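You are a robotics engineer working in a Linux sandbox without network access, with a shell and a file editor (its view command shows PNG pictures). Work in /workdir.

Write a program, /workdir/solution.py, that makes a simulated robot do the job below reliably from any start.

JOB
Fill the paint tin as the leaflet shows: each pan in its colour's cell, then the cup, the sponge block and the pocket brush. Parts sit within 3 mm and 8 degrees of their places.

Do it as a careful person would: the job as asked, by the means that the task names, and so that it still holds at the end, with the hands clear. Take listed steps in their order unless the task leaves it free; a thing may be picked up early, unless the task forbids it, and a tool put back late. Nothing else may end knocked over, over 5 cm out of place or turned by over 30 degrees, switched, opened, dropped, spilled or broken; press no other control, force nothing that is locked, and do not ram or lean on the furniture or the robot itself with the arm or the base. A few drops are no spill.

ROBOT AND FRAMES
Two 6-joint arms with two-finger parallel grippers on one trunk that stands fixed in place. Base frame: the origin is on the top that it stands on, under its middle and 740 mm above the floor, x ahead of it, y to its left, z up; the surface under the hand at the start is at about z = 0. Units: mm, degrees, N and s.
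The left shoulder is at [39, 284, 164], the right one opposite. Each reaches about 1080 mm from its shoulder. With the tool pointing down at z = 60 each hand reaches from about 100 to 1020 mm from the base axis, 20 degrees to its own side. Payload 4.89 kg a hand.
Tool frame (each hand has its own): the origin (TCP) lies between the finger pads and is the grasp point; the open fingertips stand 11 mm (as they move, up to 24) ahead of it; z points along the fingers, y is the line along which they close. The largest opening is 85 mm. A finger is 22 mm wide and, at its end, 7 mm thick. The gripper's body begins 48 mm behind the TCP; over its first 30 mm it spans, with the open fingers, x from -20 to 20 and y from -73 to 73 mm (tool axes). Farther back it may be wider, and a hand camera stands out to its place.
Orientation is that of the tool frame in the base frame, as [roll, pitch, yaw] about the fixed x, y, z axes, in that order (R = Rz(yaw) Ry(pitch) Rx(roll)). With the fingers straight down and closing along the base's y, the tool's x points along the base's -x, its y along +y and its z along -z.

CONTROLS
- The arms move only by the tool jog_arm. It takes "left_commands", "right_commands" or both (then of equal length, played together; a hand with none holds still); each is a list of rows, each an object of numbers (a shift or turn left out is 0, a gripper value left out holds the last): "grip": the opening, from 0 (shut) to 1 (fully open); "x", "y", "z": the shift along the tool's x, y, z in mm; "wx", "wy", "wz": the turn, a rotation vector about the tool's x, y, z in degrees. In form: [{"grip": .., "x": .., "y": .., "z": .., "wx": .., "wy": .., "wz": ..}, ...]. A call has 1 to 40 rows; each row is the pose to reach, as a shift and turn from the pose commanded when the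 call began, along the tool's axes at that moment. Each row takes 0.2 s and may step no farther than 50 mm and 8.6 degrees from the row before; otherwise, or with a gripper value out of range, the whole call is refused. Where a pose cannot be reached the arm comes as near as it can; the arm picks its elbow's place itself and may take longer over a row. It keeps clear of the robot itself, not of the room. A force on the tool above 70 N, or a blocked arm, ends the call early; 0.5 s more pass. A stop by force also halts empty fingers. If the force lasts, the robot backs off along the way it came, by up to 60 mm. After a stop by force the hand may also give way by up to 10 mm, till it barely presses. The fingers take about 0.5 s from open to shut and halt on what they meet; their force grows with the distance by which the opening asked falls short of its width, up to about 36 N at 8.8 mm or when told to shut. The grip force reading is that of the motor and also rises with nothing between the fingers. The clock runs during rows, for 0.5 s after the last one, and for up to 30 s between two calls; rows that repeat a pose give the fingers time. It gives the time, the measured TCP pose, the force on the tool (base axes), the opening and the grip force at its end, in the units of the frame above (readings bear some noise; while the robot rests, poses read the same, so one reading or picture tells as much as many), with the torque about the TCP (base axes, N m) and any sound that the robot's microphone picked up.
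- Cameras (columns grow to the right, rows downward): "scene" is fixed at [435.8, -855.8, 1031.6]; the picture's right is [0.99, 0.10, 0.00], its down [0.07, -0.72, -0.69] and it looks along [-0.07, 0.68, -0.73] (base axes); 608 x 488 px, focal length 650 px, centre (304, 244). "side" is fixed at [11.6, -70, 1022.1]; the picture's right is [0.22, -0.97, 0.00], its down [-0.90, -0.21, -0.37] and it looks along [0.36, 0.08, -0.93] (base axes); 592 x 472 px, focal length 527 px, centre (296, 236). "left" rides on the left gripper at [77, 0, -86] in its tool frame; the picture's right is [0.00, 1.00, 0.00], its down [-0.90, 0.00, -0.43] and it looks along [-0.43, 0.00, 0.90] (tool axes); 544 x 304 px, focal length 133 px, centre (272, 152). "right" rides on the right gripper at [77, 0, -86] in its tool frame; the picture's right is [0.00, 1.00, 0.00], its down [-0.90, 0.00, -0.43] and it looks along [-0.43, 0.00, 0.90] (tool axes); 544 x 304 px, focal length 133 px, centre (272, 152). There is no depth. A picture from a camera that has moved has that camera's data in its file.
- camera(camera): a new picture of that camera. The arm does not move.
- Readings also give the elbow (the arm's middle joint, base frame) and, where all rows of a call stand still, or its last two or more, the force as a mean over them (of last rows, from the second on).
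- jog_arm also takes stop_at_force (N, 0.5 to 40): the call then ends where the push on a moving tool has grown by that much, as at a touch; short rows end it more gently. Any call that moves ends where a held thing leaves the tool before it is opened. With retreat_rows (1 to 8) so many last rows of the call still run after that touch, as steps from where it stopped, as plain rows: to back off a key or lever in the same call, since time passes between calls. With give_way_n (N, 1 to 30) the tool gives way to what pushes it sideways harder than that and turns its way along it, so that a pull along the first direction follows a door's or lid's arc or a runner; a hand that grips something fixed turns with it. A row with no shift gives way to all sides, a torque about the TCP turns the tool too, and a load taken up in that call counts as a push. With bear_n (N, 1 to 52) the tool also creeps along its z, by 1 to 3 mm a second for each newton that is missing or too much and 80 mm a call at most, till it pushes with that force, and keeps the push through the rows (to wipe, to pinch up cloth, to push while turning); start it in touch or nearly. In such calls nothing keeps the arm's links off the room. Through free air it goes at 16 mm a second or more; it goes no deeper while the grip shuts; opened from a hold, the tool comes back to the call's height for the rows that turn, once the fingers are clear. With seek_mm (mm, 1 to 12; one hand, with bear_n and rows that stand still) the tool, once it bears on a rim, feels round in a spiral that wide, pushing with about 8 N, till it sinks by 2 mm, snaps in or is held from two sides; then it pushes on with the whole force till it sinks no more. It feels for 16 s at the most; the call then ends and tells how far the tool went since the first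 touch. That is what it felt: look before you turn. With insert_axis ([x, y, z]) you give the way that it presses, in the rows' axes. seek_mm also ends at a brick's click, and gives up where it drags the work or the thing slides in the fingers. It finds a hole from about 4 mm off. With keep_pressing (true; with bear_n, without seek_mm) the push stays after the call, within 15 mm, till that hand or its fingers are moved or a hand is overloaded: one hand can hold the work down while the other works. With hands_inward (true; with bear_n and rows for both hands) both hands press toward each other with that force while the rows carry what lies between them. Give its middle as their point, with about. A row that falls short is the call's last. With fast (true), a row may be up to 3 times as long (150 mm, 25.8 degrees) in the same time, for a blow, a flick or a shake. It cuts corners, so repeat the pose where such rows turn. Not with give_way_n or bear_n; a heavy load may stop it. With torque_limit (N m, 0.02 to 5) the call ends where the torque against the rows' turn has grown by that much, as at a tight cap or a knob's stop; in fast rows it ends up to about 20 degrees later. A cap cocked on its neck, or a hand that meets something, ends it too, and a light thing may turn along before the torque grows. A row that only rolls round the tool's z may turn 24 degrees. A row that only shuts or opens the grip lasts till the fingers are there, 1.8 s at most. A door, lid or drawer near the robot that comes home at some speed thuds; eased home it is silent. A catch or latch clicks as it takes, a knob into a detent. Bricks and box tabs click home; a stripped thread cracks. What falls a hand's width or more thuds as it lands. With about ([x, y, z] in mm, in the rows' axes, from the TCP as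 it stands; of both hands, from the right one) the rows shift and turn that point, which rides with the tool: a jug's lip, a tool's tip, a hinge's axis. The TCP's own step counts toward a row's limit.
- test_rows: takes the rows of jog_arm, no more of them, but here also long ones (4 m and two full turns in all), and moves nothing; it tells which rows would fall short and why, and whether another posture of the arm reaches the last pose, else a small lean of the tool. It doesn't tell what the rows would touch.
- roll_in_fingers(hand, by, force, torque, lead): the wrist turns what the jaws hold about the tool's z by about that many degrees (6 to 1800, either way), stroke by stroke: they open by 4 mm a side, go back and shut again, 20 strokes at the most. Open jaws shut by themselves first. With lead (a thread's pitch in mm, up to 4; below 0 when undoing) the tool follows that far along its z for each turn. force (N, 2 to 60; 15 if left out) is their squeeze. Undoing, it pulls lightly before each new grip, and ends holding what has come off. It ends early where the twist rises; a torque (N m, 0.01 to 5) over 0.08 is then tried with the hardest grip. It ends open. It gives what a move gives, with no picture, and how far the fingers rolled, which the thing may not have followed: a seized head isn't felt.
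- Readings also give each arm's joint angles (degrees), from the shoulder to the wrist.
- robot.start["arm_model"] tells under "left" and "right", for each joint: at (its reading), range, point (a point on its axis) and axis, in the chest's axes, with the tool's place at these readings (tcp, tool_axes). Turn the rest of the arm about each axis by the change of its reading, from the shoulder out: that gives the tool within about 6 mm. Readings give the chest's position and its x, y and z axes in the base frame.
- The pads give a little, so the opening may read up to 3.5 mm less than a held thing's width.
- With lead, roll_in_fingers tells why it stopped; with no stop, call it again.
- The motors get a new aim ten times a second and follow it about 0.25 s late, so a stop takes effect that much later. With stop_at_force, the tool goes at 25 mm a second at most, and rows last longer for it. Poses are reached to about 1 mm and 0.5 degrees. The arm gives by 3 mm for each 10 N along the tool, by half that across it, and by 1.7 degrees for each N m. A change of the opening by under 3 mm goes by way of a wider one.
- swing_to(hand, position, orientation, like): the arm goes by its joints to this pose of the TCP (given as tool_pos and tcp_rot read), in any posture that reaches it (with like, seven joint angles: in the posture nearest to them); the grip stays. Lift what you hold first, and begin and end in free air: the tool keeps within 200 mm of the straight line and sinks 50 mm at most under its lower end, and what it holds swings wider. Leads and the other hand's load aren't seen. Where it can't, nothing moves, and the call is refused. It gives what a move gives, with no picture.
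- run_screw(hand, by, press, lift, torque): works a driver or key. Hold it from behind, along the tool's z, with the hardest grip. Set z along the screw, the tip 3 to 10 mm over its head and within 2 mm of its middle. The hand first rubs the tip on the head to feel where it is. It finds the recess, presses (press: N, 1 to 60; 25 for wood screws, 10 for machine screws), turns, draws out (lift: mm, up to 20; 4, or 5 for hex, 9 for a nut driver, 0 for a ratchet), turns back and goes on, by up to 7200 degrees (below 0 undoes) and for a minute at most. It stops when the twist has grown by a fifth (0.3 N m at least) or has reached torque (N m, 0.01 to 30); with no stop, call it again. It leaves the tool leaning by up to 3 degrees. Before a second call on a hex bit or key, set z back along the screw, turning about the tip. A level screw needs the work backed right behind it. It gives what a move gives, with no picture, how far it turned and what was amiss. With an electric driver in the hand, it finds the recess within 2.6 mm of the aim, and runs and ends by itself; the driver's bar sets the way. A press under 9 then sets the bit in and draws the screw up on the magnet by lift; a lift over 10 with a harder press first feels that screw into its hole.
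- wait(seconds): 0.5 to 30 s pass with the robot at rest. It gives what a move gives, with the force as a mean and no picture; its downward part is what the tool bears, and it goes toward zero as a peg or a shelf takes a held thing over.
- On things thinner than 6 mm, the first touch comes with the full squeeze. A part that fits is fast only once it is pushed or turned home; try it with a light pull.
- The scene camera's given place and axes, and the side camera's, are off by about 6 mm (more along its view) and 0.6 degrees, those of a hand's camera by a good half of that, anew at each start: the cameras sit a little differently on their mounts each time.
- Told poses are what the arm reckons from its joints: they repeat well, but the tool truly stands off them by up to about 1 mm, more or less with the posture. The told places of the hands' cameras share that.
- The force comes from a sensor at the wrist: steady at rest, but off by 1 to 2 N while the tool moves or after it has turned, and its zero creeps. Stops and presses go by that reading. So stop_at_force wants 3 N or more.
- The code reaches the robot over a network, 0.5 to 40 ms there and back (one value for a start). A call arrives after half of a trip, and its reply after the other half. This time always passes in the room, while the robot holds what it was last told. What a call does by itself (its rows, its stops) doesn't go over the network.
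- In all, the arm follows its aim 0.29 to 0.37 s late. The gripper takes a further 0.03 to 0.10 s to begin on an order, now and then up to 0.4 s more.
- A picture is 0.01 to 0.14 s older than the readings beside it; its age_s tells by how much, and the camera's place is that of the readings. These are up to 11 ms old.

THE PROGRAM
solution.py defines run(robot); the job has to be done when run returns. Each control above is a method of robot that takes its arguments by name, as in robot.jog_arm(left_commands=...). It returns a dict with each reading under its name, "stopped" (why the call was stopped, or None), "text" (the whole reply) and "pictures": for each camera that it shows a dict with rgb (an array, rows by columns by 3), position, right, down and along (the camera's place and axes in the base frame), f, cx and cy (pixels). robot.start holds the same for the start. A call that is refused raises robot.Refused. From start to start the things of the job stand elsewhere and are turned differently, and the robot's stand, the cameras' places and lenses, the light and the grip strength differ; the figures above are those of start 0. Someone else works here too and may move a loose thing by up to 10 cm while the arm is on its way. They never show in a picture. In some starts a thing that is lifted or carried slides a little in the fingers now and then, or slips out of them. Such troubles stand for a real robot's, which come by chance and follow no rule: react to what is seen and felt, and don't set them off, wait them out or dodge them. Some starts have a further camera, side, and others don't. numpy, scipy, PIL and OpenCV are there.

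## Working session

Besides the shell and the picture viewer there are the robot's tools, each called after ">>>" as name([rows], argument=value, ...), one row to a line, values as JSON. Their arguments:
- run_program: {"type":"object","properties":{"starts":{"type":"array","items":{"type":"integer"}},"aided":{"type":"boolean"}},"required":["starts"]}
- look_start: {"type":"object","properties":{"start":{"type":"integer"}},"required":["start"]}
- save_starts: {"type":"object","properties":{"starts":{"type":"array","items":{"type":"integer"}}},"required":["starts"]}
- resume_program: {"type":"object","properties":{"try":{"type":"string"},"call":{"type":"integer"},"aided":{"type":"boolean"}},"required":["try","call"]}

Start 0 reads:
time_s: 0.0
left_tool_pos: [518.8, 214.1, 284.6]
left_tcp_rot: [-179.9, 0.0, -180.0]
left_ft_force: [0.0, 0.0, 0.0]
left_moment: [0.0, 0.0, 0.0]
left_opening: 85.1
left_gripper_force: 0.0
left_joint angles: [8.7, -0.4, 0.0, 99.5, 99.2, 90.0, 8.7]
left_elbow: [55.9, 412.9, 589.1]
right_tool_pos: [577.4, -296.0, 272.9]
right_tcp_rot: [-180.0, 0.0, -180.0]
right_ft_force: [0.0, 0.0, 0.0]
right_moment: [0.0, 0.0, 0.0]
right_opening: 85.1
right_gripper_force: 0.1
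right_joint angles: [-1.1, 4.0, 0.0, 96.7, 100.7, 90.0, -1.1]
right_elbow: [90.2, -414.0, 588.0]
chest position: [0.1, -0.1, 163.9]
chest axes: [[1.0, 0.0, 0.0], [0.0, 1.0, 0.0], [0.0, 0.0, 1.0]]
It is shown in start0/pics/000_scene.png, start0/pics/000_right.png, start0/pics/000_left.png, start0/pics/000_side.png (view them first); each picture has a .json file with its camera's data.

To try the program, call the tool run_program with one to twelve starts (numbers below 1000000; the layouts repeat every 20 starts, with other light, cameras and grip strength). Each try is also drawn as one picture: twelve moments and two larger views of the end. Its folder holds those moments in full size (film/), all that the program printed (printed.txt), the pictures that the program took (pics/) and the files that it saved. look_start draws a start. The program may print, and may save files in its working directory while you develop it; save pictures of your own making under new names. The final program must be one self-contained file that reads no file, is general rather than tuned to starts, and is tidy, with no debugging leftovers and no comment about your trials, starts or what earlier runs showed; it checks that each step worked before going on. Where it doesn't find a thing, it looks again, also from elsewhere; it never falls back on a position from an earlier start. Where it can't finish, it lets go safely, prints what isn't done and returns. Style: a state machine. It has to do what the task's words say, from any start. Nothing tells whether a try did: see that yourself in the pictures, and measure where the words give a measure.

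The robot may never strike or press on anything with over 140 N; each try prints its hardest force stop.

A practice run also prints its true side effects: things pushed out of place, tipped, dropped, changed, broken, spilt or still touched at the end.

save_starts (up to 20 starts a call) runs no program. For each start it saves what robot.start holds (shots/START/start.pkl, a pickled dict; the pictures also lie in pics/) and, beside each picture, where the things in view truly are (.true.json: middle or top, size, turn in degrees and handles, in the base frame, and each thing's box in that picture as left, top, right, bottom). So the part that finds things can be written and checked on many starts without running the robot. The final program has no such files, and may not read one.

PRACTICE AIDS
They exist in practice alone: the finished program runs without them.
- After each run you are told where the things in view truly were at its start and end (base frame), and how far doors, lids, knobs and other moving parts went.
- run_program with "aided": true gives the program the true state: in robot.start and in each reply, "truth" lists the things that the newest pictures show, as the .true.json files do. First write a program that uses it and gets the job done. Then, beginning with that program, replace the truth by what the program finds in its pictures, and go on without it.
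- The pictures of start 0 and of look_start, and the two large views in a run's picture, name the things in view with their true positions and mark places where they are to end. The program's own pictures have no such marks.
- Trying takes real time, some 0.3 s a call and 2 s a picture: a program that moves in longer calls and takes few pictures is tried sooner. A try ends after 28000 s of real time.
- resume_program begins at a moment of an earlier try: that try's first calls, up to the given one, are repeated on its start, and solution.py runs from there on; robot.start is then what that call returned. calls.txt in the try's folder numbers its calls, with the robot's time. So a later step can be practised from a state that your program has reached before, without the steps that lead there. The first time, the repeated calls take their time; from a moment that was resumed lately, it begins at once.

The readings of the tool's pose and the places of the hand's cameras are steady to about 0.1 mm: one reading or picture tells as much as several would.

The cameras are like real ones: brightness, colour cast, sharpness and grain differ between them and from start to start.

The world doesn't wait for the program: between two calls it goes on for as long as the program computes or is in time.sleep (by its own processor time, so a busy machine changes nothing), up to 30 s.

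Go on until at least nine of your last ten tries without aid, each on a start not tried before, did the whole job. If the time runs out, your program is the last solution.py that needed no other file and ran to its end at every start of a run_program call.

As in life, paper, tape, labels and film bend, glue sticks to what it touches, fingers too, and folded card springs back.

```bash
cd /workdir; ls -laR . | head -50; cat start0/pics/*.json; nproc; free -g; python3 -c "import cv2, scipy, numpy; print(cv2.__version__, scipy.__version__, numpy.__version__)"; python3 --version
```

```text
.:
total 16
drwxr-xr-x  4 agent agent 4096 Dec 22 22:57 .
drwxr-xr-x 22 root  root  4096 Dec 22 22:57 ..
drwxr-xr-x  2 agent agent 4096 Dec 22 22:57 pics
drwxr-xr-x  3 agent agent 4096 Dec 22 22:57 start0

./pics:
total 8
drwxr-xr-x 2 agent agent 4096 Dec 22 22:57 .
drwxr-xr-x 4 agent agent 4096 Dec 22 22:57 ..

./start0:
total 12
drwxr-xr-x 3 agent agent 4096 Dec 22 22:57 .
drwxr-xr-x 4 agent agent 4096 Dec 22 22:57 ..
drwxr-xr-x 2 agent agent 4096 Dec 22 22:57 pics

./start0/pics:
total 1392
drwxr-xr-x 2 agent agent   4096 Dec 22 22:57 .
drwxr-xr-x 3 agent agent   4096 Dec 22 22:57 ..
-rw-r--r-- 1 agent agent    192 Jan  1  1970 000_left.json
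-rw-r--r-- 1 agent agent 263097 Jan  1  1970 000_left.png
-rw-r--r-- 1 agent agent    194 Jan  1  1970 000_right.json
-rw-r--r-- 1 agent agent 241491 Jan  1  1970 000_right.png
-rw-r--r-- 1 agent agent    195 Jan  1  1970 000_scene.json
-rw-r--r-- 1 agent agent 473677 Jan  1  1970 000_scene.png
-rw-r--r-- 1 agent agent    195 Jan  1  1970 000_side.json
-rw-r--r-- 1 agent agent 414792 Jan  1  1970 000_side.png
{"position": [442.0, 214.0, 370.7], "right": [0.0019, 1.0, -0.0007], "down": [0.9024, -0.0014, 0.431], "along": [0.431, -0.0014, -0.9024], "f": 133.1, "cx": 272.0, "cy": 152.0, "age_s": 0.051}{"position": [500.6, -295.2, 358.5], "right": [0.0008, 1.0, 0.0002], "down": [0.9026, -0.0008, 0.4305], "along": [0.4305, -0.0002, -0.9026], "f": 133.1, "cx": 272.0, "cy": 152.0, "age_s": 0.048}{"position": [435.8, -855.8, 1031.6], "right": [0.9949, 0.1008, 0.0], "down": [0.0733, -0.724, -0.6859], "along": [-0.0691, 0.6824, -0.7277], "f": 649.6, "cx": 304.0, "cy": 244.0, "age_s": 0.096}{"position": [11.6, -70.0, 1022.1], "right": [0.2231, -0.9748, 0.0], "down": [-0.9049, -0.2071, -0.3718], "along": [0.3624, 0.0829, -0.9283], "f": 527.0, "cx": 296.0, "cy": 236.0, "age_s": 0.071}2
               total        used        free      shared  buff/cache   available
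Mem:               3           0           3           0           0           3
Swap:              0           0           0
4.12.0 1.16.1 2.3.5
Python 3.13.15
```

View /workdir/start0/pics/000_scene.png

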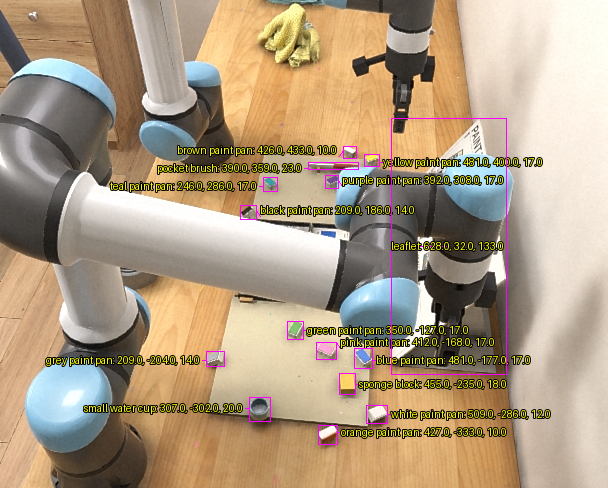

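View /workdir/start0/pics/000_right.png

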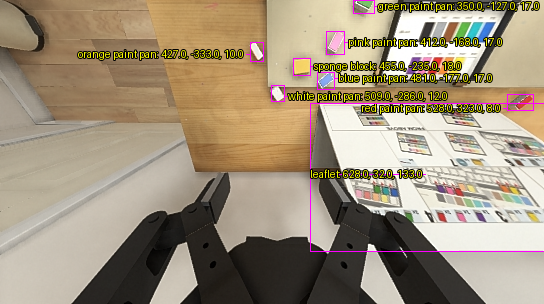

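View /workdir/start0/pics/000_left.png

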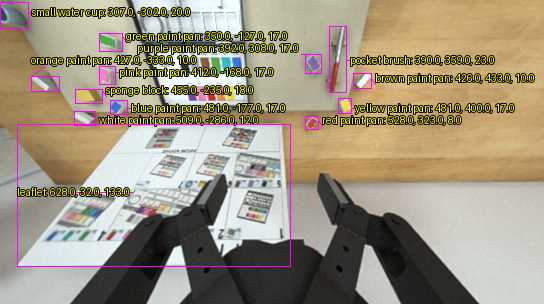

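View /workdir/start0/pics/000_side.png

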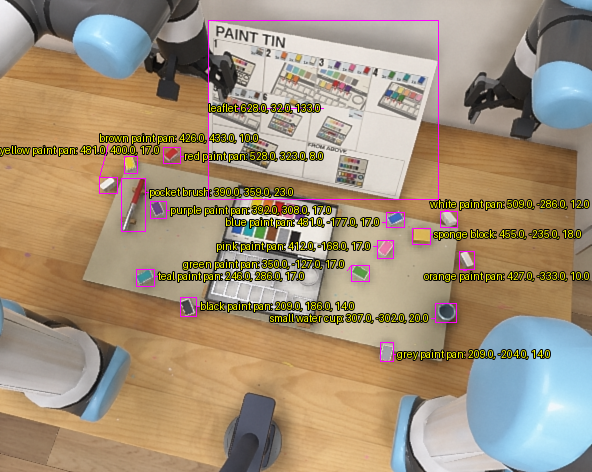

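>>> save_starts(starts=[0,1,2,3,4,5,6,7,8,9,10,11,12,13,14,15,16,17,18,19])

```text
shots/0: start.pkl, pics/000_scene.true.json, pics/000_right.true.json, pics/000_left.true.json, pics/000_side.true.json
shots/1: start.pkl, pics/000_scene.true.json, pics/000_right.true.json, pics/000_left.true.json, pics/000_side.true.json
shots/2: start.pkl, pics/000_scene.true.json, pics/000_right.true.json, pics/000_left.true.json, pics/000_side.true.json
shots/3: start.pkl, pics/000_scene.true.json, pics/000_right.true.json, pics/000_left.true.json, pics/000_side.true.json
shots/4: start.pkl, pics/000_scene.true.json, pics/000_right.true.json, pics/000_left.true.json, pics/000_side.true.json
shots/5: start.pkl, pics/000_scene.true.json, pics/000_right.true.json, pics/000_left.true.json, pics/000_side.true.json
shots/6: start.pkl, pics/000_scene.true.json, pics/000_right.true.json, pics/000_left.true.json, pics/000_side.true.json
shots/7: start.pkl, pics/000_scene.true.json, pics/000_right.true.json, pics/000_left.true.json, pics/000_side.true.json
shots/8: start.pkl, pics/000_scene.true.json, pics/000_right.true.json, pics/000_left.true.json, pics/000_side.true.json
shots/9: start.pkl, pics/000_scene.true.json, pics/000_right.true.json, pics/000_left.true.json, pics/000_side.true.json
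shots/10: start.pkl, pics/000_scene.true.json, pics/000_right.true.json, pics/000_left.true.json, pics/000_side.true.json
shots/11: start.pkl, pics/000_scene.true.json, pics/000_right.true.json, pics/000_left.true.json, pics/000_side.true.json
shots/12: start.pkl, pics/000_scene.true.json, pics/000_right.true.json, pics/000_left.true.json, pics/000_side.true.json
shots/13: start.pkl, pics/000_scene.true.json, pics/000_right.true.json, pics/000_left.true.json, pics/000_side.true.json
shots/14: start.pkl, pics/000_scene.true.json, pics/000_right.true.json, pics/000_left.true.json, pics/000_side.true.json
shots/15: start.pkl, pics/000_scene.true.json, pics/000_right.true.json, pics/000_left.true.json, pics/000_side.true.json
shots/16: start.pkl, pics/000_scene.true.json, pics/000_right.true.json, pics/000_left.true.json, pics/000_side.true.json
shots/17: start.pkl, pics/000_scene.true.json, pics/000_right.true.json, pics/000_left.true.json, pics/000_side.true.json
shots/18: start.pkl, pics/000_scene.true.json, pics/000_right.true.json, pics/000_left.true.json, pics/000_side.true.json
shots/19: start.pkl, pics/000_scene.true.json, pics/000_right.true.json, pics/000_left.true.json, pics/000_side.true.json
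```

>>> look_start(start=1)

```text
time_s: 0.0
left_tool_pos: [557.5, 261.1, 329.8]
left_tcp_rot: [-180.0, 0.0, 180.0]
left_ft_force: [0.0, 0.0, 0.0]
left_moment: [0.0, 0.0, 0.0]
left_opening: 85.2
left_gripper_force: 0.1
left_joint angles: [2.9, 1.7, 0.0, 90.7, 92.5, 90.0, 2.9]
left_elbow: [71.9, 412.0, 589.0]
right_tool_pos: [567.2, -277.9, 260.0]
right_tcp_rot: [180.0, 0.0, 180.0]
right_ft_force: [0.0, 0.0, 0.0]
right_moment: [0.0, 0.0, 0.0]
right_opening: 85.2
right_gripper_force: 0.1
right_joint angles: [0.9, 3.6, 0.0, 99.1, 102.7, 90.0, 0.9]
right_elbow: [87.1, -413.1, 588.0]
chest position: [0.2, 0.1, 163.9]
chest axes: [[1.0, 0.0, 0.0], [0.0, 1.0, 0.0], [0.0, 0.0, 1.0]]
pictures: runs/002_start1/pics/000_scene.png, runs/002_start1/pics/000_right.png, runs/002_start1/pics/000_left.png, runs/002_start1/pics/000_side.png
```

```bash
cd /workdir; ls shots/0 shots/0/pics; cat shots/0/pics/000_side.true.json; echo; python3 -c "
import pickle
s=pickle.load(open('shots/0/start.pkl','rb'))
for k,v in s.items():
    if k=='pictures':
        for c,p in v.items(): print(c,{a:(b if a!='rgb' else b.shape) for a,b in p.items()})
    else: print(k,repr(v))
"
```

```text
shots/0:
pics
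start.pkl

shots/0/pics:
000_left.json
000_left.png
000_left.true.json
000_right.json
000_right.png
000_right.true.json
000_scene.json
000_scene.png
000_scene.true.json
000_side.json
000_side.png
000_side.true.json
{"time_s": 0.0, "things": [{"name": "white paint pan", "centre": [509.0, -286.0, 12.0], "size": [19.0, 30.0, 15.0], "yaw": 124.0, "tilt": 19, "foot_top_z": [-1.0, 25.0], "box": [440, 211, 457, 227]}, {"name": "yellow paint pan", "centre": [481.0, 400.0, 17.0], "size": [19.0, 30.0, 15.0], "yaw": 124.0, "tilt": 0, "foot_top_z": [9.0, 24.0], "box": [124, 156, 137, 173]}, {"name": "orange paint pan", "centre": [427.0, -333.0, 10.0], "size": [19.0, 30.0, 15.0], "yaw": -53.0, "tilt": 90, "foot_top_z": [0.0, 19.0], "box": [459, 251, 474, 269]}, {"name": "red paint pan", "centre": [528.0, 323.0, 8.0], "size": [19.0, 30.0, 15.0], "yaw": -120.0, "tilt": 0, "foot_top_z": [0.0, 15.0], "box": [163, 147, 180, 163]}, {"name": "pink paint pan", "centre": [412.0, -168.0, 17.0], "size": [19.0, 30.0, 15.0], "yaw": -114.0, "tilt": 0, "foot_top_z": [9.0, 24.0], "box": [377, 240, 393, 258]}, {"name": "purple paint pan", "centre": [392.0, 308.0, 17.0], "size": [19.0, 30.0, 15.0], "yaw": 130.0, "tilt": 0, "foot_top_z": [9.0, 24.0], "box": [150, 201, 166, 218]}, {"name": "blue paint pan", "centre": [481.0, -177.0, 17.0], "size": [19.0, 30.0, 15.0], "yaw": 39.0, "tilt": 0, "foot_top_z": [9.0, 24.0], "box": [386, 212, 404, 227]}, {"name": "teal paint pan", "centre": [246.0, 286.0, 17.0], "size": [19.0, 30.0, 15.0], "yaw": -135.0, "tilt": 0, "foot_top_z": [9.0, 24.0], "box": [136, 269, 154, 286]}, {"name": "green paint pan", "centre": [350.0, -127.0, 17.0], "size": [19.0, 30.0, 15.0], "yaw": -19.0, "tilt": 0, "foot_top_z": [9.0, 24.0], "box": [351, 265, 369, 281]}, {"name": "brown paint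 pan", "centre": [426.0, 433.0, 10.0], "size": [19.0, 30.0, 15.0], "yaw": 105.0, "tilt": 90, "foot_top_z": [0.0, 19.0], "box": [99, 177, 117, 193]}, {"name": "grey paint pan", "centre": [209.0, -204.0, 14.0], "size": [19.0, 30.0, 15.0], "yaw": 91.0, "tilt": 34, "foot_top_z": [-1.0, 29.0], "box": [380, 342, 393, 361]}, {"name": "black paint pan", "centre": [209.0, 186.0, 14.0], "size": [19.0, 30.0, 15.0], "yaw": 119.0, "tilt": 28, "foot_top_z": [-1.0, 29.0], "box": [180, 297, 196, 316]}, {"name": "small water cup", "centre": [307.0, -302.0, 20.0], "size": [34.0, 34.0, 22.0], "yaw": 172.0, "tilt": 0, "foot_top_z": [9.0, 31.0], "box": [435, 303, 456, 322]}, {"name": "sponge block", "centre": [455.0, -235.0, 18.0], "size": [34.0, 26.0, 18.0], "yaw": 97.0, "tilt": 0, "foot_top_z": [9.0, 27.0], "box": [412, 228, 430, 244]}, {"name": "pocket brush", "centre": [390.0, 359.0, 23.0], "size": [12.0, 12.0, 120.0], "yaw": 90.0, "tilt": 90, "foot_top_z": [16.0, 30.0], "box": [121, 178, 145, 231]}, {"name": "leaflet", "centre": [628.0, 32.0, 133.0], "size": [420.0, 193.0, 265.0], "yaw": -90.0, "tilt": 0, "foot_top_z": [0.0, 265.0], "box": [208, 20, 438, 199]}]}
stopped None
text 'time_s: 0.0\nleft_tool_pos: [518.8, 214.1, 284.6]\nleft_tcp_rot: [-179.9, 0.0, -180.0]\nleft_ft_force: [0.0, 0.0, 0.0]\nleft_moment: [0.0, 0.0, 0.0]\nleft_opening: 85.1\nleft_gripper_force: 0.0\nleft_joint angles: [8.7, -0.4, 0.0, 99.5, 99.2, 90.0, 8.7]\nleft_elbow: [55.9, 412.9, 589.1]\nright_tool_pos: [577.4, -296.0, 272.9]\nright_tcp_rot: [-180.0, 0.0, -180.0]\nright_ft_force: [0.0, 0.0, 0.0]\nright_moment: [0.0, 0.0, 0.0]\nright_opening: 85.1\nright_gripper_force: 0.1\nright_joint angles: [-1.1, 4.0, 0.0, 96.7, 100.7, 90.0, -1.1]\nright_elbow: [90.2, -414.0, 588.0]\nchest position: [0.1, -0.1, 163.9]\nchest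 axes: [[1.0, 0.0, 0.0], [0.0, 1.0, 0.0], [0.0, 0.0, 1.0]]'
time_s 0.0
left_tool_pos [518.8, 214.1, 284.6]
left_tcp_rot [-179.9, 0.0, -180.0]
left_ft_force [0.0, 0.0, 0.0]
left_moment [0.0, 0.0, 0.0]
left_opening 85.1
left_gripper_force 0.0
left_joint angles [8.7, -0.4, 0.0, 99.5, 99.2, 90.0, 8.7]
left_elbow [55.9, 412.9, 589.1]
right_tool_pos [577.4, -296.0, 272.9]
right_tcp_rot [-180.0, 0.0, -180.0]
right_ft_force [0.0, 0.0, 0.0]
right_moment [0.0, 0.0, 0.0]
right_opening 85.1
right_gripper_force 0.1
right_joint angles [-1.1, 4.0, 0.0, 96.7, 100.7, 90.0, -1.1]
right_elbow [90.2, -414.0, 588.0]
chest position [0.1, -0.1, 163.9]
chest axes [[1.0, 0.0, 0.0], [0.0, 1.0, 0.0], [0.0, 0.0, 1.0]]
scene {'position': array([ 435.8, -855.8, 1031.6]), 'right': array([0.9949, 0.1008, 0.    ]), 'down': array([ 0.0733, -0.724 , -0.6859]), 'along': array([-0.0691,  0.6824, -0.7277]), 'f': 649.6, 'cx': 304.0, 'cy': 244.0, 'age_s': 0.096, 'rgb': (488, 608, 3)}
right {'position': array([ 500.6, -295.2,  358.5]), 'right': array([8.e-04, 1.e+00, 2.e-04]), 'down': array([ 9.026e-01, -8.000e-04,  4.305e-01]), 'along': array([ 4.305e-01, -2.000e-04, -9.026e-01]), 'f': 133.1, 'cx': 272.0, 'cy': 152.0, 'age_s': 0.048, 'rgb': (304, 544, 3)}
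left {'position': array([442. , 214. , 370.7]), 'right': array([ 1.9e-03,  1.0e+00, -7.0e-04]), 'down': array([ 0.9024, -0.0014,  0.431 ]), 'along': array([ 0.431 , -0.0014, -0.9024]), 'f': 133.1, 'cx': 272.0, 'cy': 152.0, 'age_s': 0.051, 'rgb': (304, 544, 3)}
side {'position': array([  11.6,  -70. , 1022.1]), 'right': array([ 0.2231, -0.9748,  0.    ]), 'down': array([-0.9049, -0.2071, -0.3718]), 'along': array([ 0.3624,  0.0829, -0.9283]), 'f': 527.0, 'cx': 296.0, 'cy': 236.0, 'age_s': 0.071, 'rgb': (472, 592, 3)}
arm_model {'left': {'at': [8.7, -0.35, 0.0, 99.49, 99.18, 89.95, 8.66], 'range': [[-170.0, 170.0], [-95.0, 112.0], [0.0, 0.0], [2.0, 164.0], [-66.0, 273.0], [-170.0, 170.0], [-175.0, 175.0]], 'point': [[60.0, 420.0, 0.0], [39.1, 283.6, 0.0], [39.1, 283.6, 0.0], [56.4, 413.5, 425.0], [438.9, 354.9, 362.8], [419.7, 229.4, 362.8], [518.6, 214.2, 262.8]], 'axis': [[0.0, 0.0, -1.0], [0.1513, 0.9885, 0.0], [0.0, 0.0, 0.0], [0.1513, 0.9885, 0.0], [-0.1513, -0.9885, 0.0], [0.9885, -0.1513, 0.0006], [-0.0005, 0.0009, 1.0]], 'slides': [False, False, False, False, False, False, False], 'tcp': [518.7, 214.0, 120.8], 'tool_axes': [[-1.0, 0.0008, -0.0005], [0.0008, 1.0, -0.0009], [0.0005, -0.0009, -1.0]]}, 'right': {'at': [-1.11, 4.04, 0.0, 96.69, 100.72, 90.0, -1.11], 'range': [[-170.0, 170.0], [-95.0, 112.0], [0.0, 0.0], [2.0, 164.0], [-66.0, 273.0], [-170.0, 170.0], [-175.0, 175.0]], 'point': [[60.0, -420.0, 0.0], [62.7, -282.0, 0.0], [62.7, -282.0, 0.0], [90.1, -413.6, 424.0], [475.2, -421.0, 351.0], [477.6, -294.0, 351.0], [577.6, -296.0, 250.9]], 'axis': [[0.0, 0.0, 1.0], [0.0193, 0.9998, 0.0], [0.0, 0.0, 0.0], [0.0193, 0.9998, 0.0], [-0.0193, -0.9998, 0.0], [-0.9998, 0.0193, 0.0002], [-0.0002, 0.0, -1.0]], 'slides': [False, False, False, False, False, False, False],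 'tcp': [577.6, -296.0, 108.9], 'tool_axes': [[-1.0, -0.0001, 0.0002], [-0.0001, 1.0, 0.0], [-0.0002, 0.0, -1.0]]}}
```

View /workdir/runs/002_start1/pics/000_side.png

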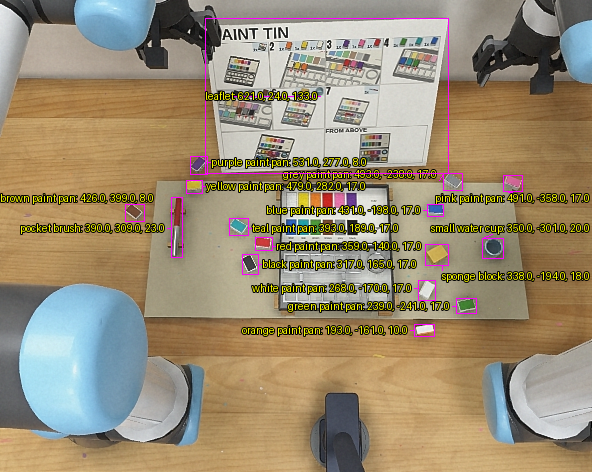

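```bash
cd /workdir; mkdir -p v; cat > util.py <<'EOF'
import pickle, json, glob, numpy as np, cv2
def load(s): return pickle.load(open(f'/workdir/shots/{s}/start.pkl','rb'))
def truth(s):
    d={}
    for f in glob.glob(f'/workdir/shots/{s}/pics/*.true.json'):
        for t in json.load(open(f))['things']: d[t['name']]=t
    return d
def save(n,rgb,k=1,interp=cv2.INTER_CUBIC):
    if k!=1: rgb=cv2.resize(rgb,None,fx=k,fy=k,interpolation=interp)
    cv2.imwrite('/workdir/v/'+n+'.png',np.ascontiguousarray(rgb[...,::-1]))
EOF
python3 -c "
from util import *
s=load(1); save('a',s['pictures']['side']['rgb'][10:340,130:540],4)
for i in range(20):
    s=load(i); t=truth(i)
    print(i,list(s['pictures']),s['left_tool_pos'],s['right_tool_pos'],len(t),[(p['rgb'].shape,p['f']) for p in s['pictures'].values()])
    for n,x in t.items():
        if x['tilt']!=0 or n=='leaflet': print('    ',n,x['centre'],x['size'],x['yaw'],x['tilt'],x['foot_top_z'])
"
```

```text
0 ['scene', 'right', 'left', 'side'] [518.8, 214.1, 284.6] [577.4, -296.0, 272.9] 16 [((488, 608, 3), 649.6), ((304, 544, 3), 133.1), ((304, 544, 3), 133.1), ((472, 592, 3), 527.0)]
     white paint pan [509.0, -286.0, 12.0] [19.0, 30.0, 15.0] 124.0 19 [-1.0, 25.0]
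     orange paint pan [427.0, -333.0, 10.0] [19.0, 30.0, 15.0] -53.0 90 [0.0, 19.0]
     brown paint pan [426.0, 433.0, 10.0] [19.0, 30.0, 15.0] 105.0 90 [0.0, 19.0]
     grey paint pan [209.0, -204.0, 14.0] [19.0, 30.0, 15.0] 91.0 34 [-1.0, 29.0]
     black paint pan [209.0, 186.0, 14.0] [19.0, 30.0, 15.0] 119.0 28 [-1.0, 29.0]
     pocket brush [390.0, 359.0, 23.0] [12.0, 12.0, 120.0] 90.0 90 [16.0, 30.0]
     leaflet [628.0, 32.0, 133.0] [420.0, 193.0, 265.0] -90.0 0 [0.0, 265.0]
1 ['scene', 'right', 'left', 'side'] [557.5, 261.1, 329.8] [567.2, -277.9, 260.0] 16 [((488, 608, 3), 609.7), ((304, 544, 3), 133.1), ((304, 544, 3), 133.1), ((472, 592, 3), 570.1)]
     orange paint pan [193.0, -161.0, 10.0] [19.0, 30.0, 15.0] 10.0 90 [0.0, 19.0]
     pocket brush [390.0, 309.0, 23.0] [12.0, 12.0, 120.0] 90.0 90 [16.0, 30.0]
     leaflet [621.0, 24.0, 133.0] [420.0, 193.0, 265.0] -87.0 0 [0.0, 265.0]
2 ['scene', 'right', 'left', 'side'] [586.7, 305.8, 275.5] [530.4, -182.8, 305.1] 16 [((488, 608, 3), 587.6), ((304, 544, 3), 133.1), ((304, 544, 3), 133.1), ((472, 592, 3), 457.2)]
     red paint pan [355.0, 466.0, 14.0] [19.0, 30.0, 15.0] -39.0 30 [-1.0, 30.0]
     pocket brush [390.0, 409.0, 23.0] [12.0, 12.0, 120.0] 90.0 90 [16.0, 30.0]
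     leaflet [624.0, 112.0, 133.0] [420.0, 193.0, 265.0] -90.0 0 [0.0, 265.0]
3 ['scene', 'right', 'left', 'side'] [498.5, 257.0, 352.1] [631.1, -270.2, 291.4] 16 [((488, 608, 3), 563.2), ((304, 544, 3), 133.1), ((304, 544, 3), 133.1), ((472, 592, 3), 518.5)]
     yellow paint pan [210.0, 277.0, 15.0] [19.0, 30.0, 15.0] 131.0 31 [-1.0, 30.0]
     teal paint pan [372.0, 427.0, 12.0] [19.0, 30.0, 15.0] -154.0 20 [0.0, 24.0]
     pocket brush [390.0, 359.0, 23.0] [12.0, 12.0, 120.0] 90.0 90 [16.0, 30.0]
     leaflet [619.0, 50.0, 133.0] [420.0, 193.0, 265.0] -88.0 0 [0.0, 265.0]
4 ['scene', 'right', 'left', 'side'] [494.3, 458.7, 283.7] [631.2, -90.9, 248.9] 16 [((488, 608, 3), 543.7), ((304, 544, 3), 133.1), ((304, 544, 3), 133.1), ((472, 592, 3), 410.2)]
     blue paint pan [275.0, -268.0, 14.0] [19.0, 30.0, 15.0] 146.0 25 [-1.0, 28.0]
     pocket brush [340.0, 409.0, 23.0] [12.0, 12.0, 120.0] 90.0 90 [16.0, 30.0]
     leaflet [558.0, 140.0, 133.0] [420.0, 193.0, 265.0] -90.0 0 [0.0, 265.0]
5 ['scene', 'right', 'left', 'side'] [617.8, 143.9, 253.2] [568.8, -327.7, 295.5] 16 [((488, 608, 3), 592.1), ((304, 544, 3), 133.1), ((304, 544, 3), 133.1), ((472, 592, 3), 494.8)]
     white paint pan [284.0, -330.0, 10.0] [19.0, 30.0, 15.0] -62.0 90 [0.0, 19.0]
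     blue paint pan [210.0, -200.0, 15.0] [19.0, 30.0, 15.0] -69.0 32 [-1.0, 31.0]
     pocket brush [390.0, 359.0, 23.0] [12.0, 12.0, 120.0] 90.0 90 [16.0, 30.0]
     leaflet [630.0, 41.0, 133.0] [420.0, 193.0, 265.0] -89.0 0 [0.0, 265.0]
6 ['scene', 'right', 'left', 'side'] [593.2, 436.3, 278.0] [535.7, -167.5, 345.3] 16 [((488, 608, 3), 621.6), ((304, 544, 3), 133.1), ((304, 544, 3), 133.1), ((472, 592, 3), 472.3)]
     pocket brush [390.0, 409.0, 23.0] [12.0, 12.0, 120.0] 90.0 90 [16.0, 30.0]
     leaflet [624.0, 92.0, 133.0] [420.0, 193.0, 265.0] -90.0 0 [0.0, 265.0]
7 ['scene', 'right', 'left', 'side'] [556.6, 69.9, 350.8] [462.2, -382.6, 248.7] 16 [((488, 608, 3), 655.1), ((304, 544, 3), 133.1), ((304, 544, 3), 133.1), ((472, 592, 3), 553.3)]
     purple paint pan [464.0, -110.0, 10.0] [19.0, 30.0, 15.0] 35.0 90 [0.0, 19.0]
     green paint pan [339.0, -472.0, 13.0] [19.0, 30.0, 15.0] 137.0 21 [-1.0, 26.0]
     pocket brush [340.0, 209.0, 23.0] [12.0, 12.0, 120.0] 90.0 90 [16.0, 30.0]
     leaflet [570.0, -100.0, 133.0] [420.0, 193.0, 265.0] -90.0 0 [0.0, 265.0]
8 ['scene', 'right', 'left', 'side'] [542.4, 143.5, 318.7] [482.2, -286.1, 330.9] 16 [((488, 608, 3), 670.4), ((304, 544, 3), 133.1), ((304, 544, 3), 133.1), ((472, 592, 3), 566.5)]
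     pink paint pan [292.0, -338.0, 8.0] [19.0, 30.0, 15.0] 83.0 180 [0.0, 15.0]
     blue paint pan [402.0, -330.0, 10.0] [19.0, 30.0, 15.0] -2.0 90 [0.0, 19.0]
     sponge block [506.0, -238.0, 14.0] [34.0, 26.0, 18.0] 80.0 22 [0.0, 29.0]
     pocket brush [390.0, 359.0, 23.0] [12.0, 12.0, 120.0] 90.0 90 [16.0, 30.0]
     leaflet [617.0, 50.0, 133.0] [420.0, 193.0, 265.0] -93.0 0 [0.0, 265.0]
9 ['scene', 'right', 'left', 'side'] [608.6, 253.3, 286.2] [670.4, -343.2, 251.7] 16 [((488, 608, 3), 622.3), ((304, 544, 3), 133.1), ((304, 544, 3), 133.1), ((472, 592, 3), 459.0)]
     small water cup [429.0, -322.0, 16.0] [34.0, 34.0, 22.0] -71.0 21 [-2.0, 34.0]
     pocket brush [390.0, 359.0, 23.0] [12.0, 12.0, 120.0] 90.0 90 [16.0, 30.0]
     leaflet [625.0, 28.0, 133.0] [420.0, 193.0, 265.0] -89.0 0 [0.0, 265.0]
10 ['scene', 'right', 'left', 'side'] [555.2, 307.9, 269.3] [613.6, -261.9, 263.8] 16 [((488, 608, 3), 462.0), ((304, 544, 3), 133.1), ((304, 544, 3), 133.1), ((472, 592, 3), 526.7)]
     orange paint pan [209.0, -99.0, 15.0] [19.0, 30.0, 15.0] -128.0 30 [-1.0, 30.0]
     red paint pan [406.0, 430.0, 10.0] [19.0, 30.0, 15.0] -162.0 90 [0.0, 19.0]
     teal paint pan [503.0, 336.0, 14.0] [19.0, 30.0, 15.0] 134.0 27 [-1.0, 28.0]
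     sponge block [468.0, -327.0, 13.0] [34.0, 26.0, 18.0] -173.0 21 [0.0, 26.0]
     pocket brush [390.0, 359.0, 23.0] [12.0, 12.0, 120.0] 90.0 90 [16.0, 30.0]
     leaflet [629.0, 26.0, 133.0] [420.0, 193.0, 265.0] -90.0 0 [0.0, 265.0]
11 ['scene', 'right', 'left', 'side'] [577.4, 345.7, 305.7] [621.2, -186.7, 274.2] 16 [((488, 608, 3), 604.9), ((304, 544, 3), 133.1), ((304, 544, 3), 133.1), ((472, 592, 3), 473.8)]
     pocket brush [390.0, 409.0, 23.0] [12.0, 12.0, 120.0] 90.0 90 [16.0, 30.0]
     leaflet [617.0, 107.0, 133.0] [420.0, 193.0, 265.0] -91.0 0 [0.0, 265.0]
12 ['scene', 'right', 'left', 'side'] [522.9, 204.4, 262.1] [612.8, -339.1, 285.1] 16 [((488, 608, 3), 670.4), ((304, 544, 3), 133.1), ((304, 544, 3), 133.1), ((472, 592, 3), 538.2)]
     grey paint pan [156.0, -207.0, 13.0] [19.0, 30.0, 15.0] 92.0 27 [-1.0, 27.0]
     sponge block [401.0, -372.0, 14.0] [34.0, 26.0, 18.0] 169.0 20 [0.0, 28.0]
     pocket brush [340.0, 309.0, 23.0] [12.0, 12.0, 120.0] 90.0 90 [16.0, 30.0]
     leaflet [570.0, 0.0, 133.0] [420.0, 193.0, 265.0] -90.0 0 [0.0, 265.0]
13 ['scene', 'right', 'left', 'side'] [543.3, 269.1, 272.8] [541.5, -147.3, 324.8] 16 [((488, 608, 3), 602.1), ((304, 544, 3), 133.1), ((304, 544, 3), 133.1), ((472, 592, 3), 648.4)]
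     grey paint pan [518.0, -311.0, 10.0] [19.0, 30.0, 15.0] -171.0 90 [0.0, 19.0]
     small water cup [506.0, -233.0, 16.0] [34.0, 34.0, 22.0] -38.0 24 [-3.0, 36.0]
     pocket brush [390.0, 359.0, 23.0] [12.0, 12.0, 120.0] 90.0 90 [16.0, 30.0]
     leaflet [620.0, 48.0, 133.0] [420.0, 193.0, 265.0] -89.0 0 [0.0, 265.0]
14 ['scene', 'right', 'left', 'side'] [154.2, 784.6, 350.3] [474.6, -13.5, 295.9] 16 [((488, 608, 3), 637.9), ((304, 544, 3), 133.1), ((304, 544, 3), 133.1), ((472, 592, 3), 576.2)]
     white paint pan [466.0, -132.0, 10.0] [19.0, 30.0, 15.0] 89.0 90 [0.0, 19.0]
     grey paint pan [297.0, -269.0, 13.0] [19.0, 30.0, 15.0] -24.0 24 [-1.0, 28.0]
     pocket brush [340.0, 409.0, 23.0] [12.0, 12.0, 120.0] 90.0 90 [16.0, 30.0]
     leaflet [570.0, 100.0, 133.0] [420.0, 193.0, 265.0] -90.0 0 [0.0, 265.0]
15 ['scene', 'right', 'left', 'side'] [546.7, 127.3, 263.8] [585.8, -375.7, 276.1] 16 [((488, 608, 3), 571.0), ((304, 544, 3), 133.1), ((304, 544, 3), 133.1), ((472, 592, 3), 526.6)]
     yellow paint pan [385.0, 417.0, 14.0] [19.0, 30.0, 15.0] 141.0 27 [-1.0, 29.0]
     green paint pan [474.0, -315.0, 15.0] [19.0, 30.0, 15.0] 159.0 30 [-1.0, 30.0]
     pocket brush [390.0, 359.0, 23.0] [12.0, 12.0, 120.0] 90.0 90 [16.0, 30.0]
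     leaflet [620.0, 42.0, 133.0] [420.0, 193.0, 265.0] -91.0 0 [0.0, 265.0]
16 ['scene', 'right', 'left', 'side'] [539.0, 154.1, 248.2] [519.9, -410.5, 303.3] 16 [((488, 608, 3), 670.4), ((304, 544, 3), 133.1), ((304, 544, 3), 133.1), ((472, 592, 3), 550.4)]
     pocket brush [390.0, 309.0, 23.0] [12.0, 12.0, 120.0] 90.0 90 [16.0, 30.0]
     leaflet [619.0, -32.0, 133.0] [420.0, 193.0, 265.0] -92.0 0 [0.0, 265.0]
17 ['scene', 'right', 'left', 'side'] [547.8, 123.4, 348.2] [544.2, -305.3, 319.3] 16 [((488, 608, 3), 549.1), ((304, 544, 3), 133.1), ((304, 544, 3), 133.1), ((472, 592, 3), 556.1)]
     small water cup [473.0, -372.0, 16.0] [34.0, 34.0, 22.0] 81.0 22 [-1.0, 34.0]
     pocket brush [390.0, 309.0, 23.0] [12.0, 12.0, 120.0] 90.0 90 [16.0, 30.0]
     leaflet [621.0, -29.0, 133.0] [420.0, 193.0, 265.0] -89.0 0 [0.0, 265.0]
18 ['scene', 'right', 'left', 'side'] [467.3, 81.0, 344.5] [495.9, -262.3, 266.9] 16 [((488, 608, 3), 627.9), ((304, 544, 3), 133.1), ((304, 544, 3), 133.1), ((472, 592, 3), 648.4)]
     pocket brush [340.0, 309.0, 23.0] [12.0, 12.0, 120.0] 90.0 90 [16.0, 30.0]
     leaflet [570.0, 0.0, 133.0] [420.0, 193.0, 265.0] -90.0 0 [0.0, 265.0]
19 ['scene', 'right', 'left', 'side'] [525.6, 196.0, 346.0] [498.3, -256.9, 293.7] 16 [((488, 608, 3), 654.9), ((304, 544, 3), 133.1), ((304, 544, 3), 133.1), ((472, 592, 3), 648.4)]
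     pocket brush [340.0, 309.0, 23.0] [12.0, 12.0, 120.0] 90.0 90 [16.0, 30.0]
     leaflet [576.0, -9.0, 133.0] [420.0, 193.0, 265.0] -89.0 0 [0.0, 265.0]
```

View /workdir/v/a.png

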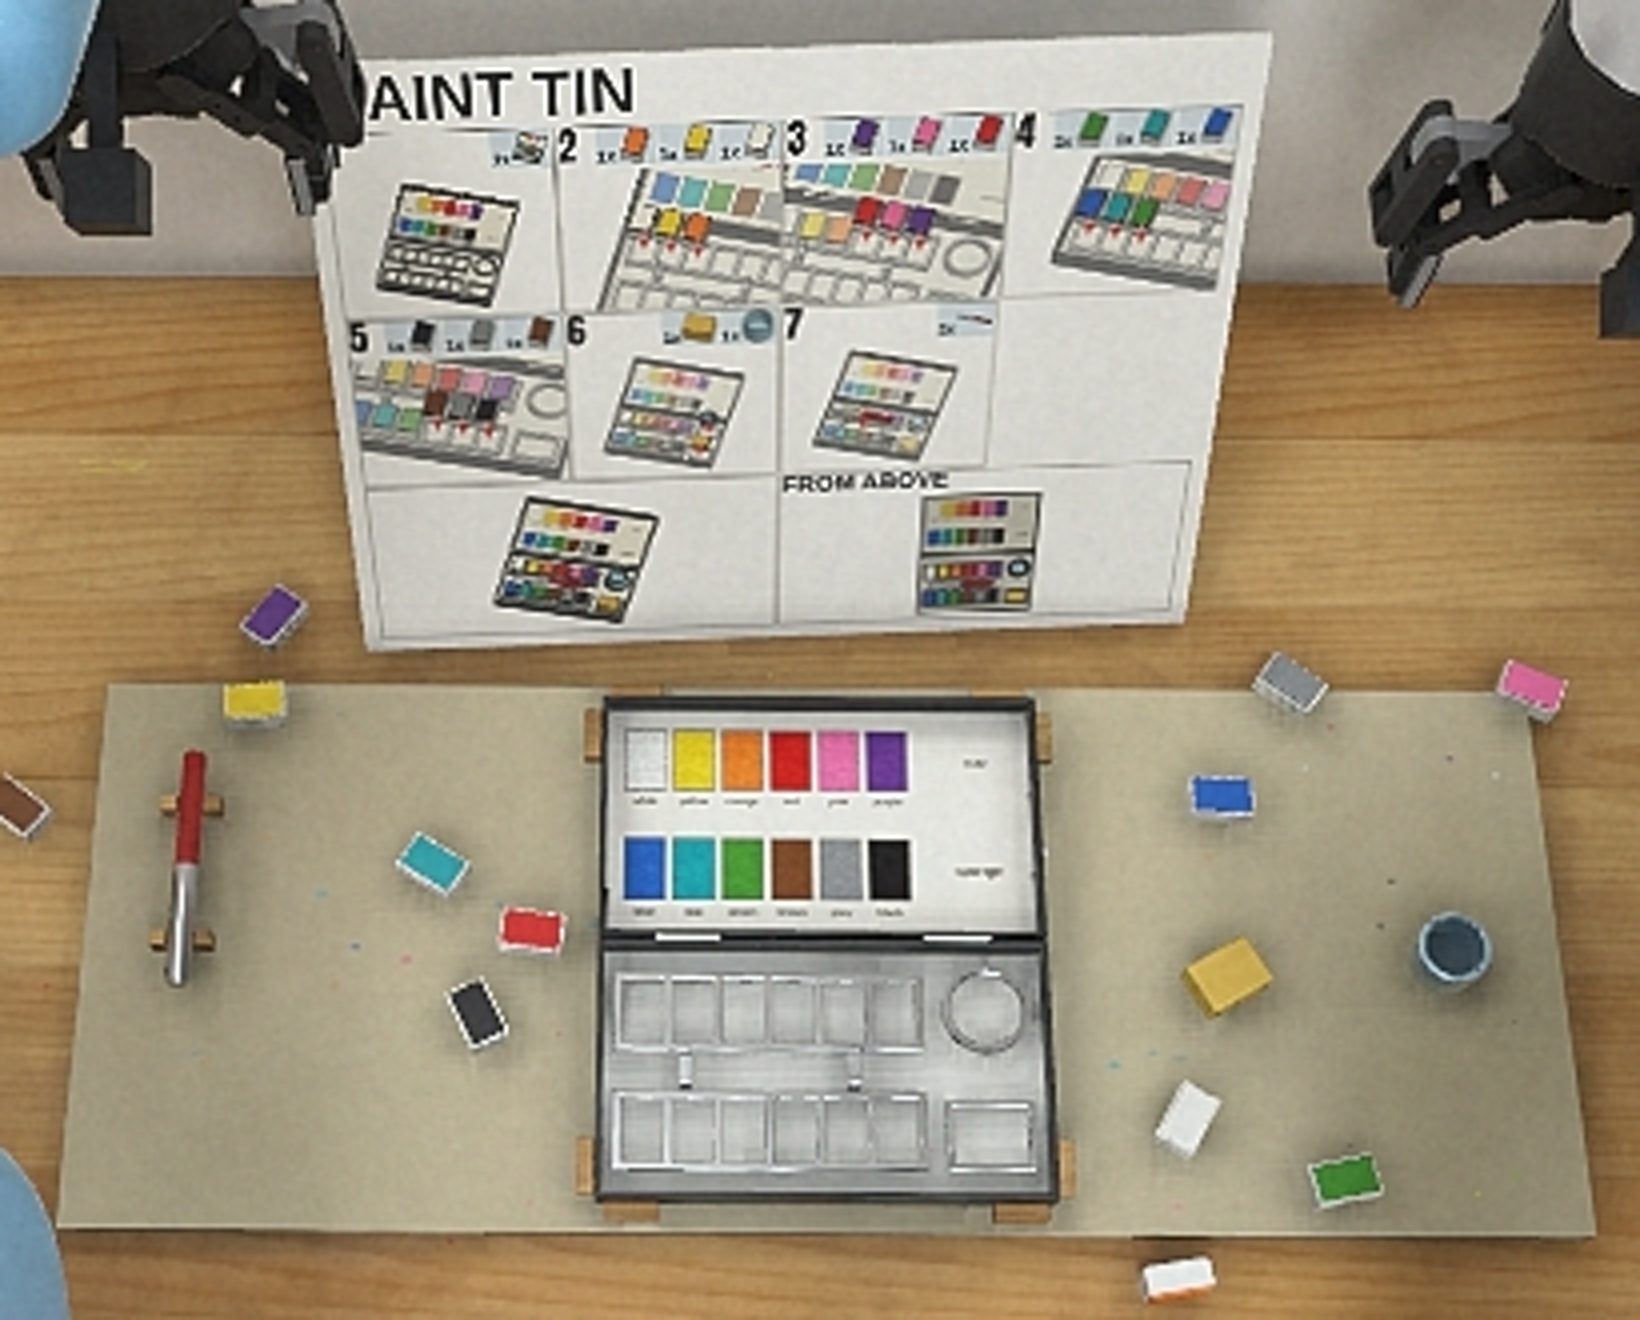

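```bash
cd /workdir; cat >> util.py <<'EOF'
def proj(p,P):
    d=np.asarray(P,float)-p['position']
    z=d@p['along']
    return np.stack([p['cx']+p['f']*(d@p['right'])/z, p['cy']+p['f']*(d@p['down'])/z],-1)
def ortho(p,x0,x1,y0,y1,z,res=1.0):
    xs=np.arange(x1,x0,-res); ys=np.arange(y1,y0,-res)
    X,Y=np.meshgrid(xs,ys,indexing='ij')
    uv=proj(p,np.stack([X,Y,np.full_like(X,z)],-1)).astype(np.float32)-0.5
    return cv2.remap(p['rgb'],uv[...,0],uv[...,1],cv2.INTER_CUBIC)
EOF
python3 -c "
from util import *
for g in range(2):
    ims=[]
    for i in range(g*10,g*10+10):
        s=load(i); t=truth(i); b=t['pocket brush']['centre']
        im=ortho(s['pictures']['side'],b[0]-260,b[0]+200,b[1]-309-520,b[1]-309+520,15,1.1)
        cv2.putText(im,str(i),(10,30),0,1,(255,0,0),2)
        ims.append(im)
    save('m%d'%g,np.vstack([np.hstack(ims[k:k+2]) for k in range(0,10,2)]))
"
```

```text
(no output)
```

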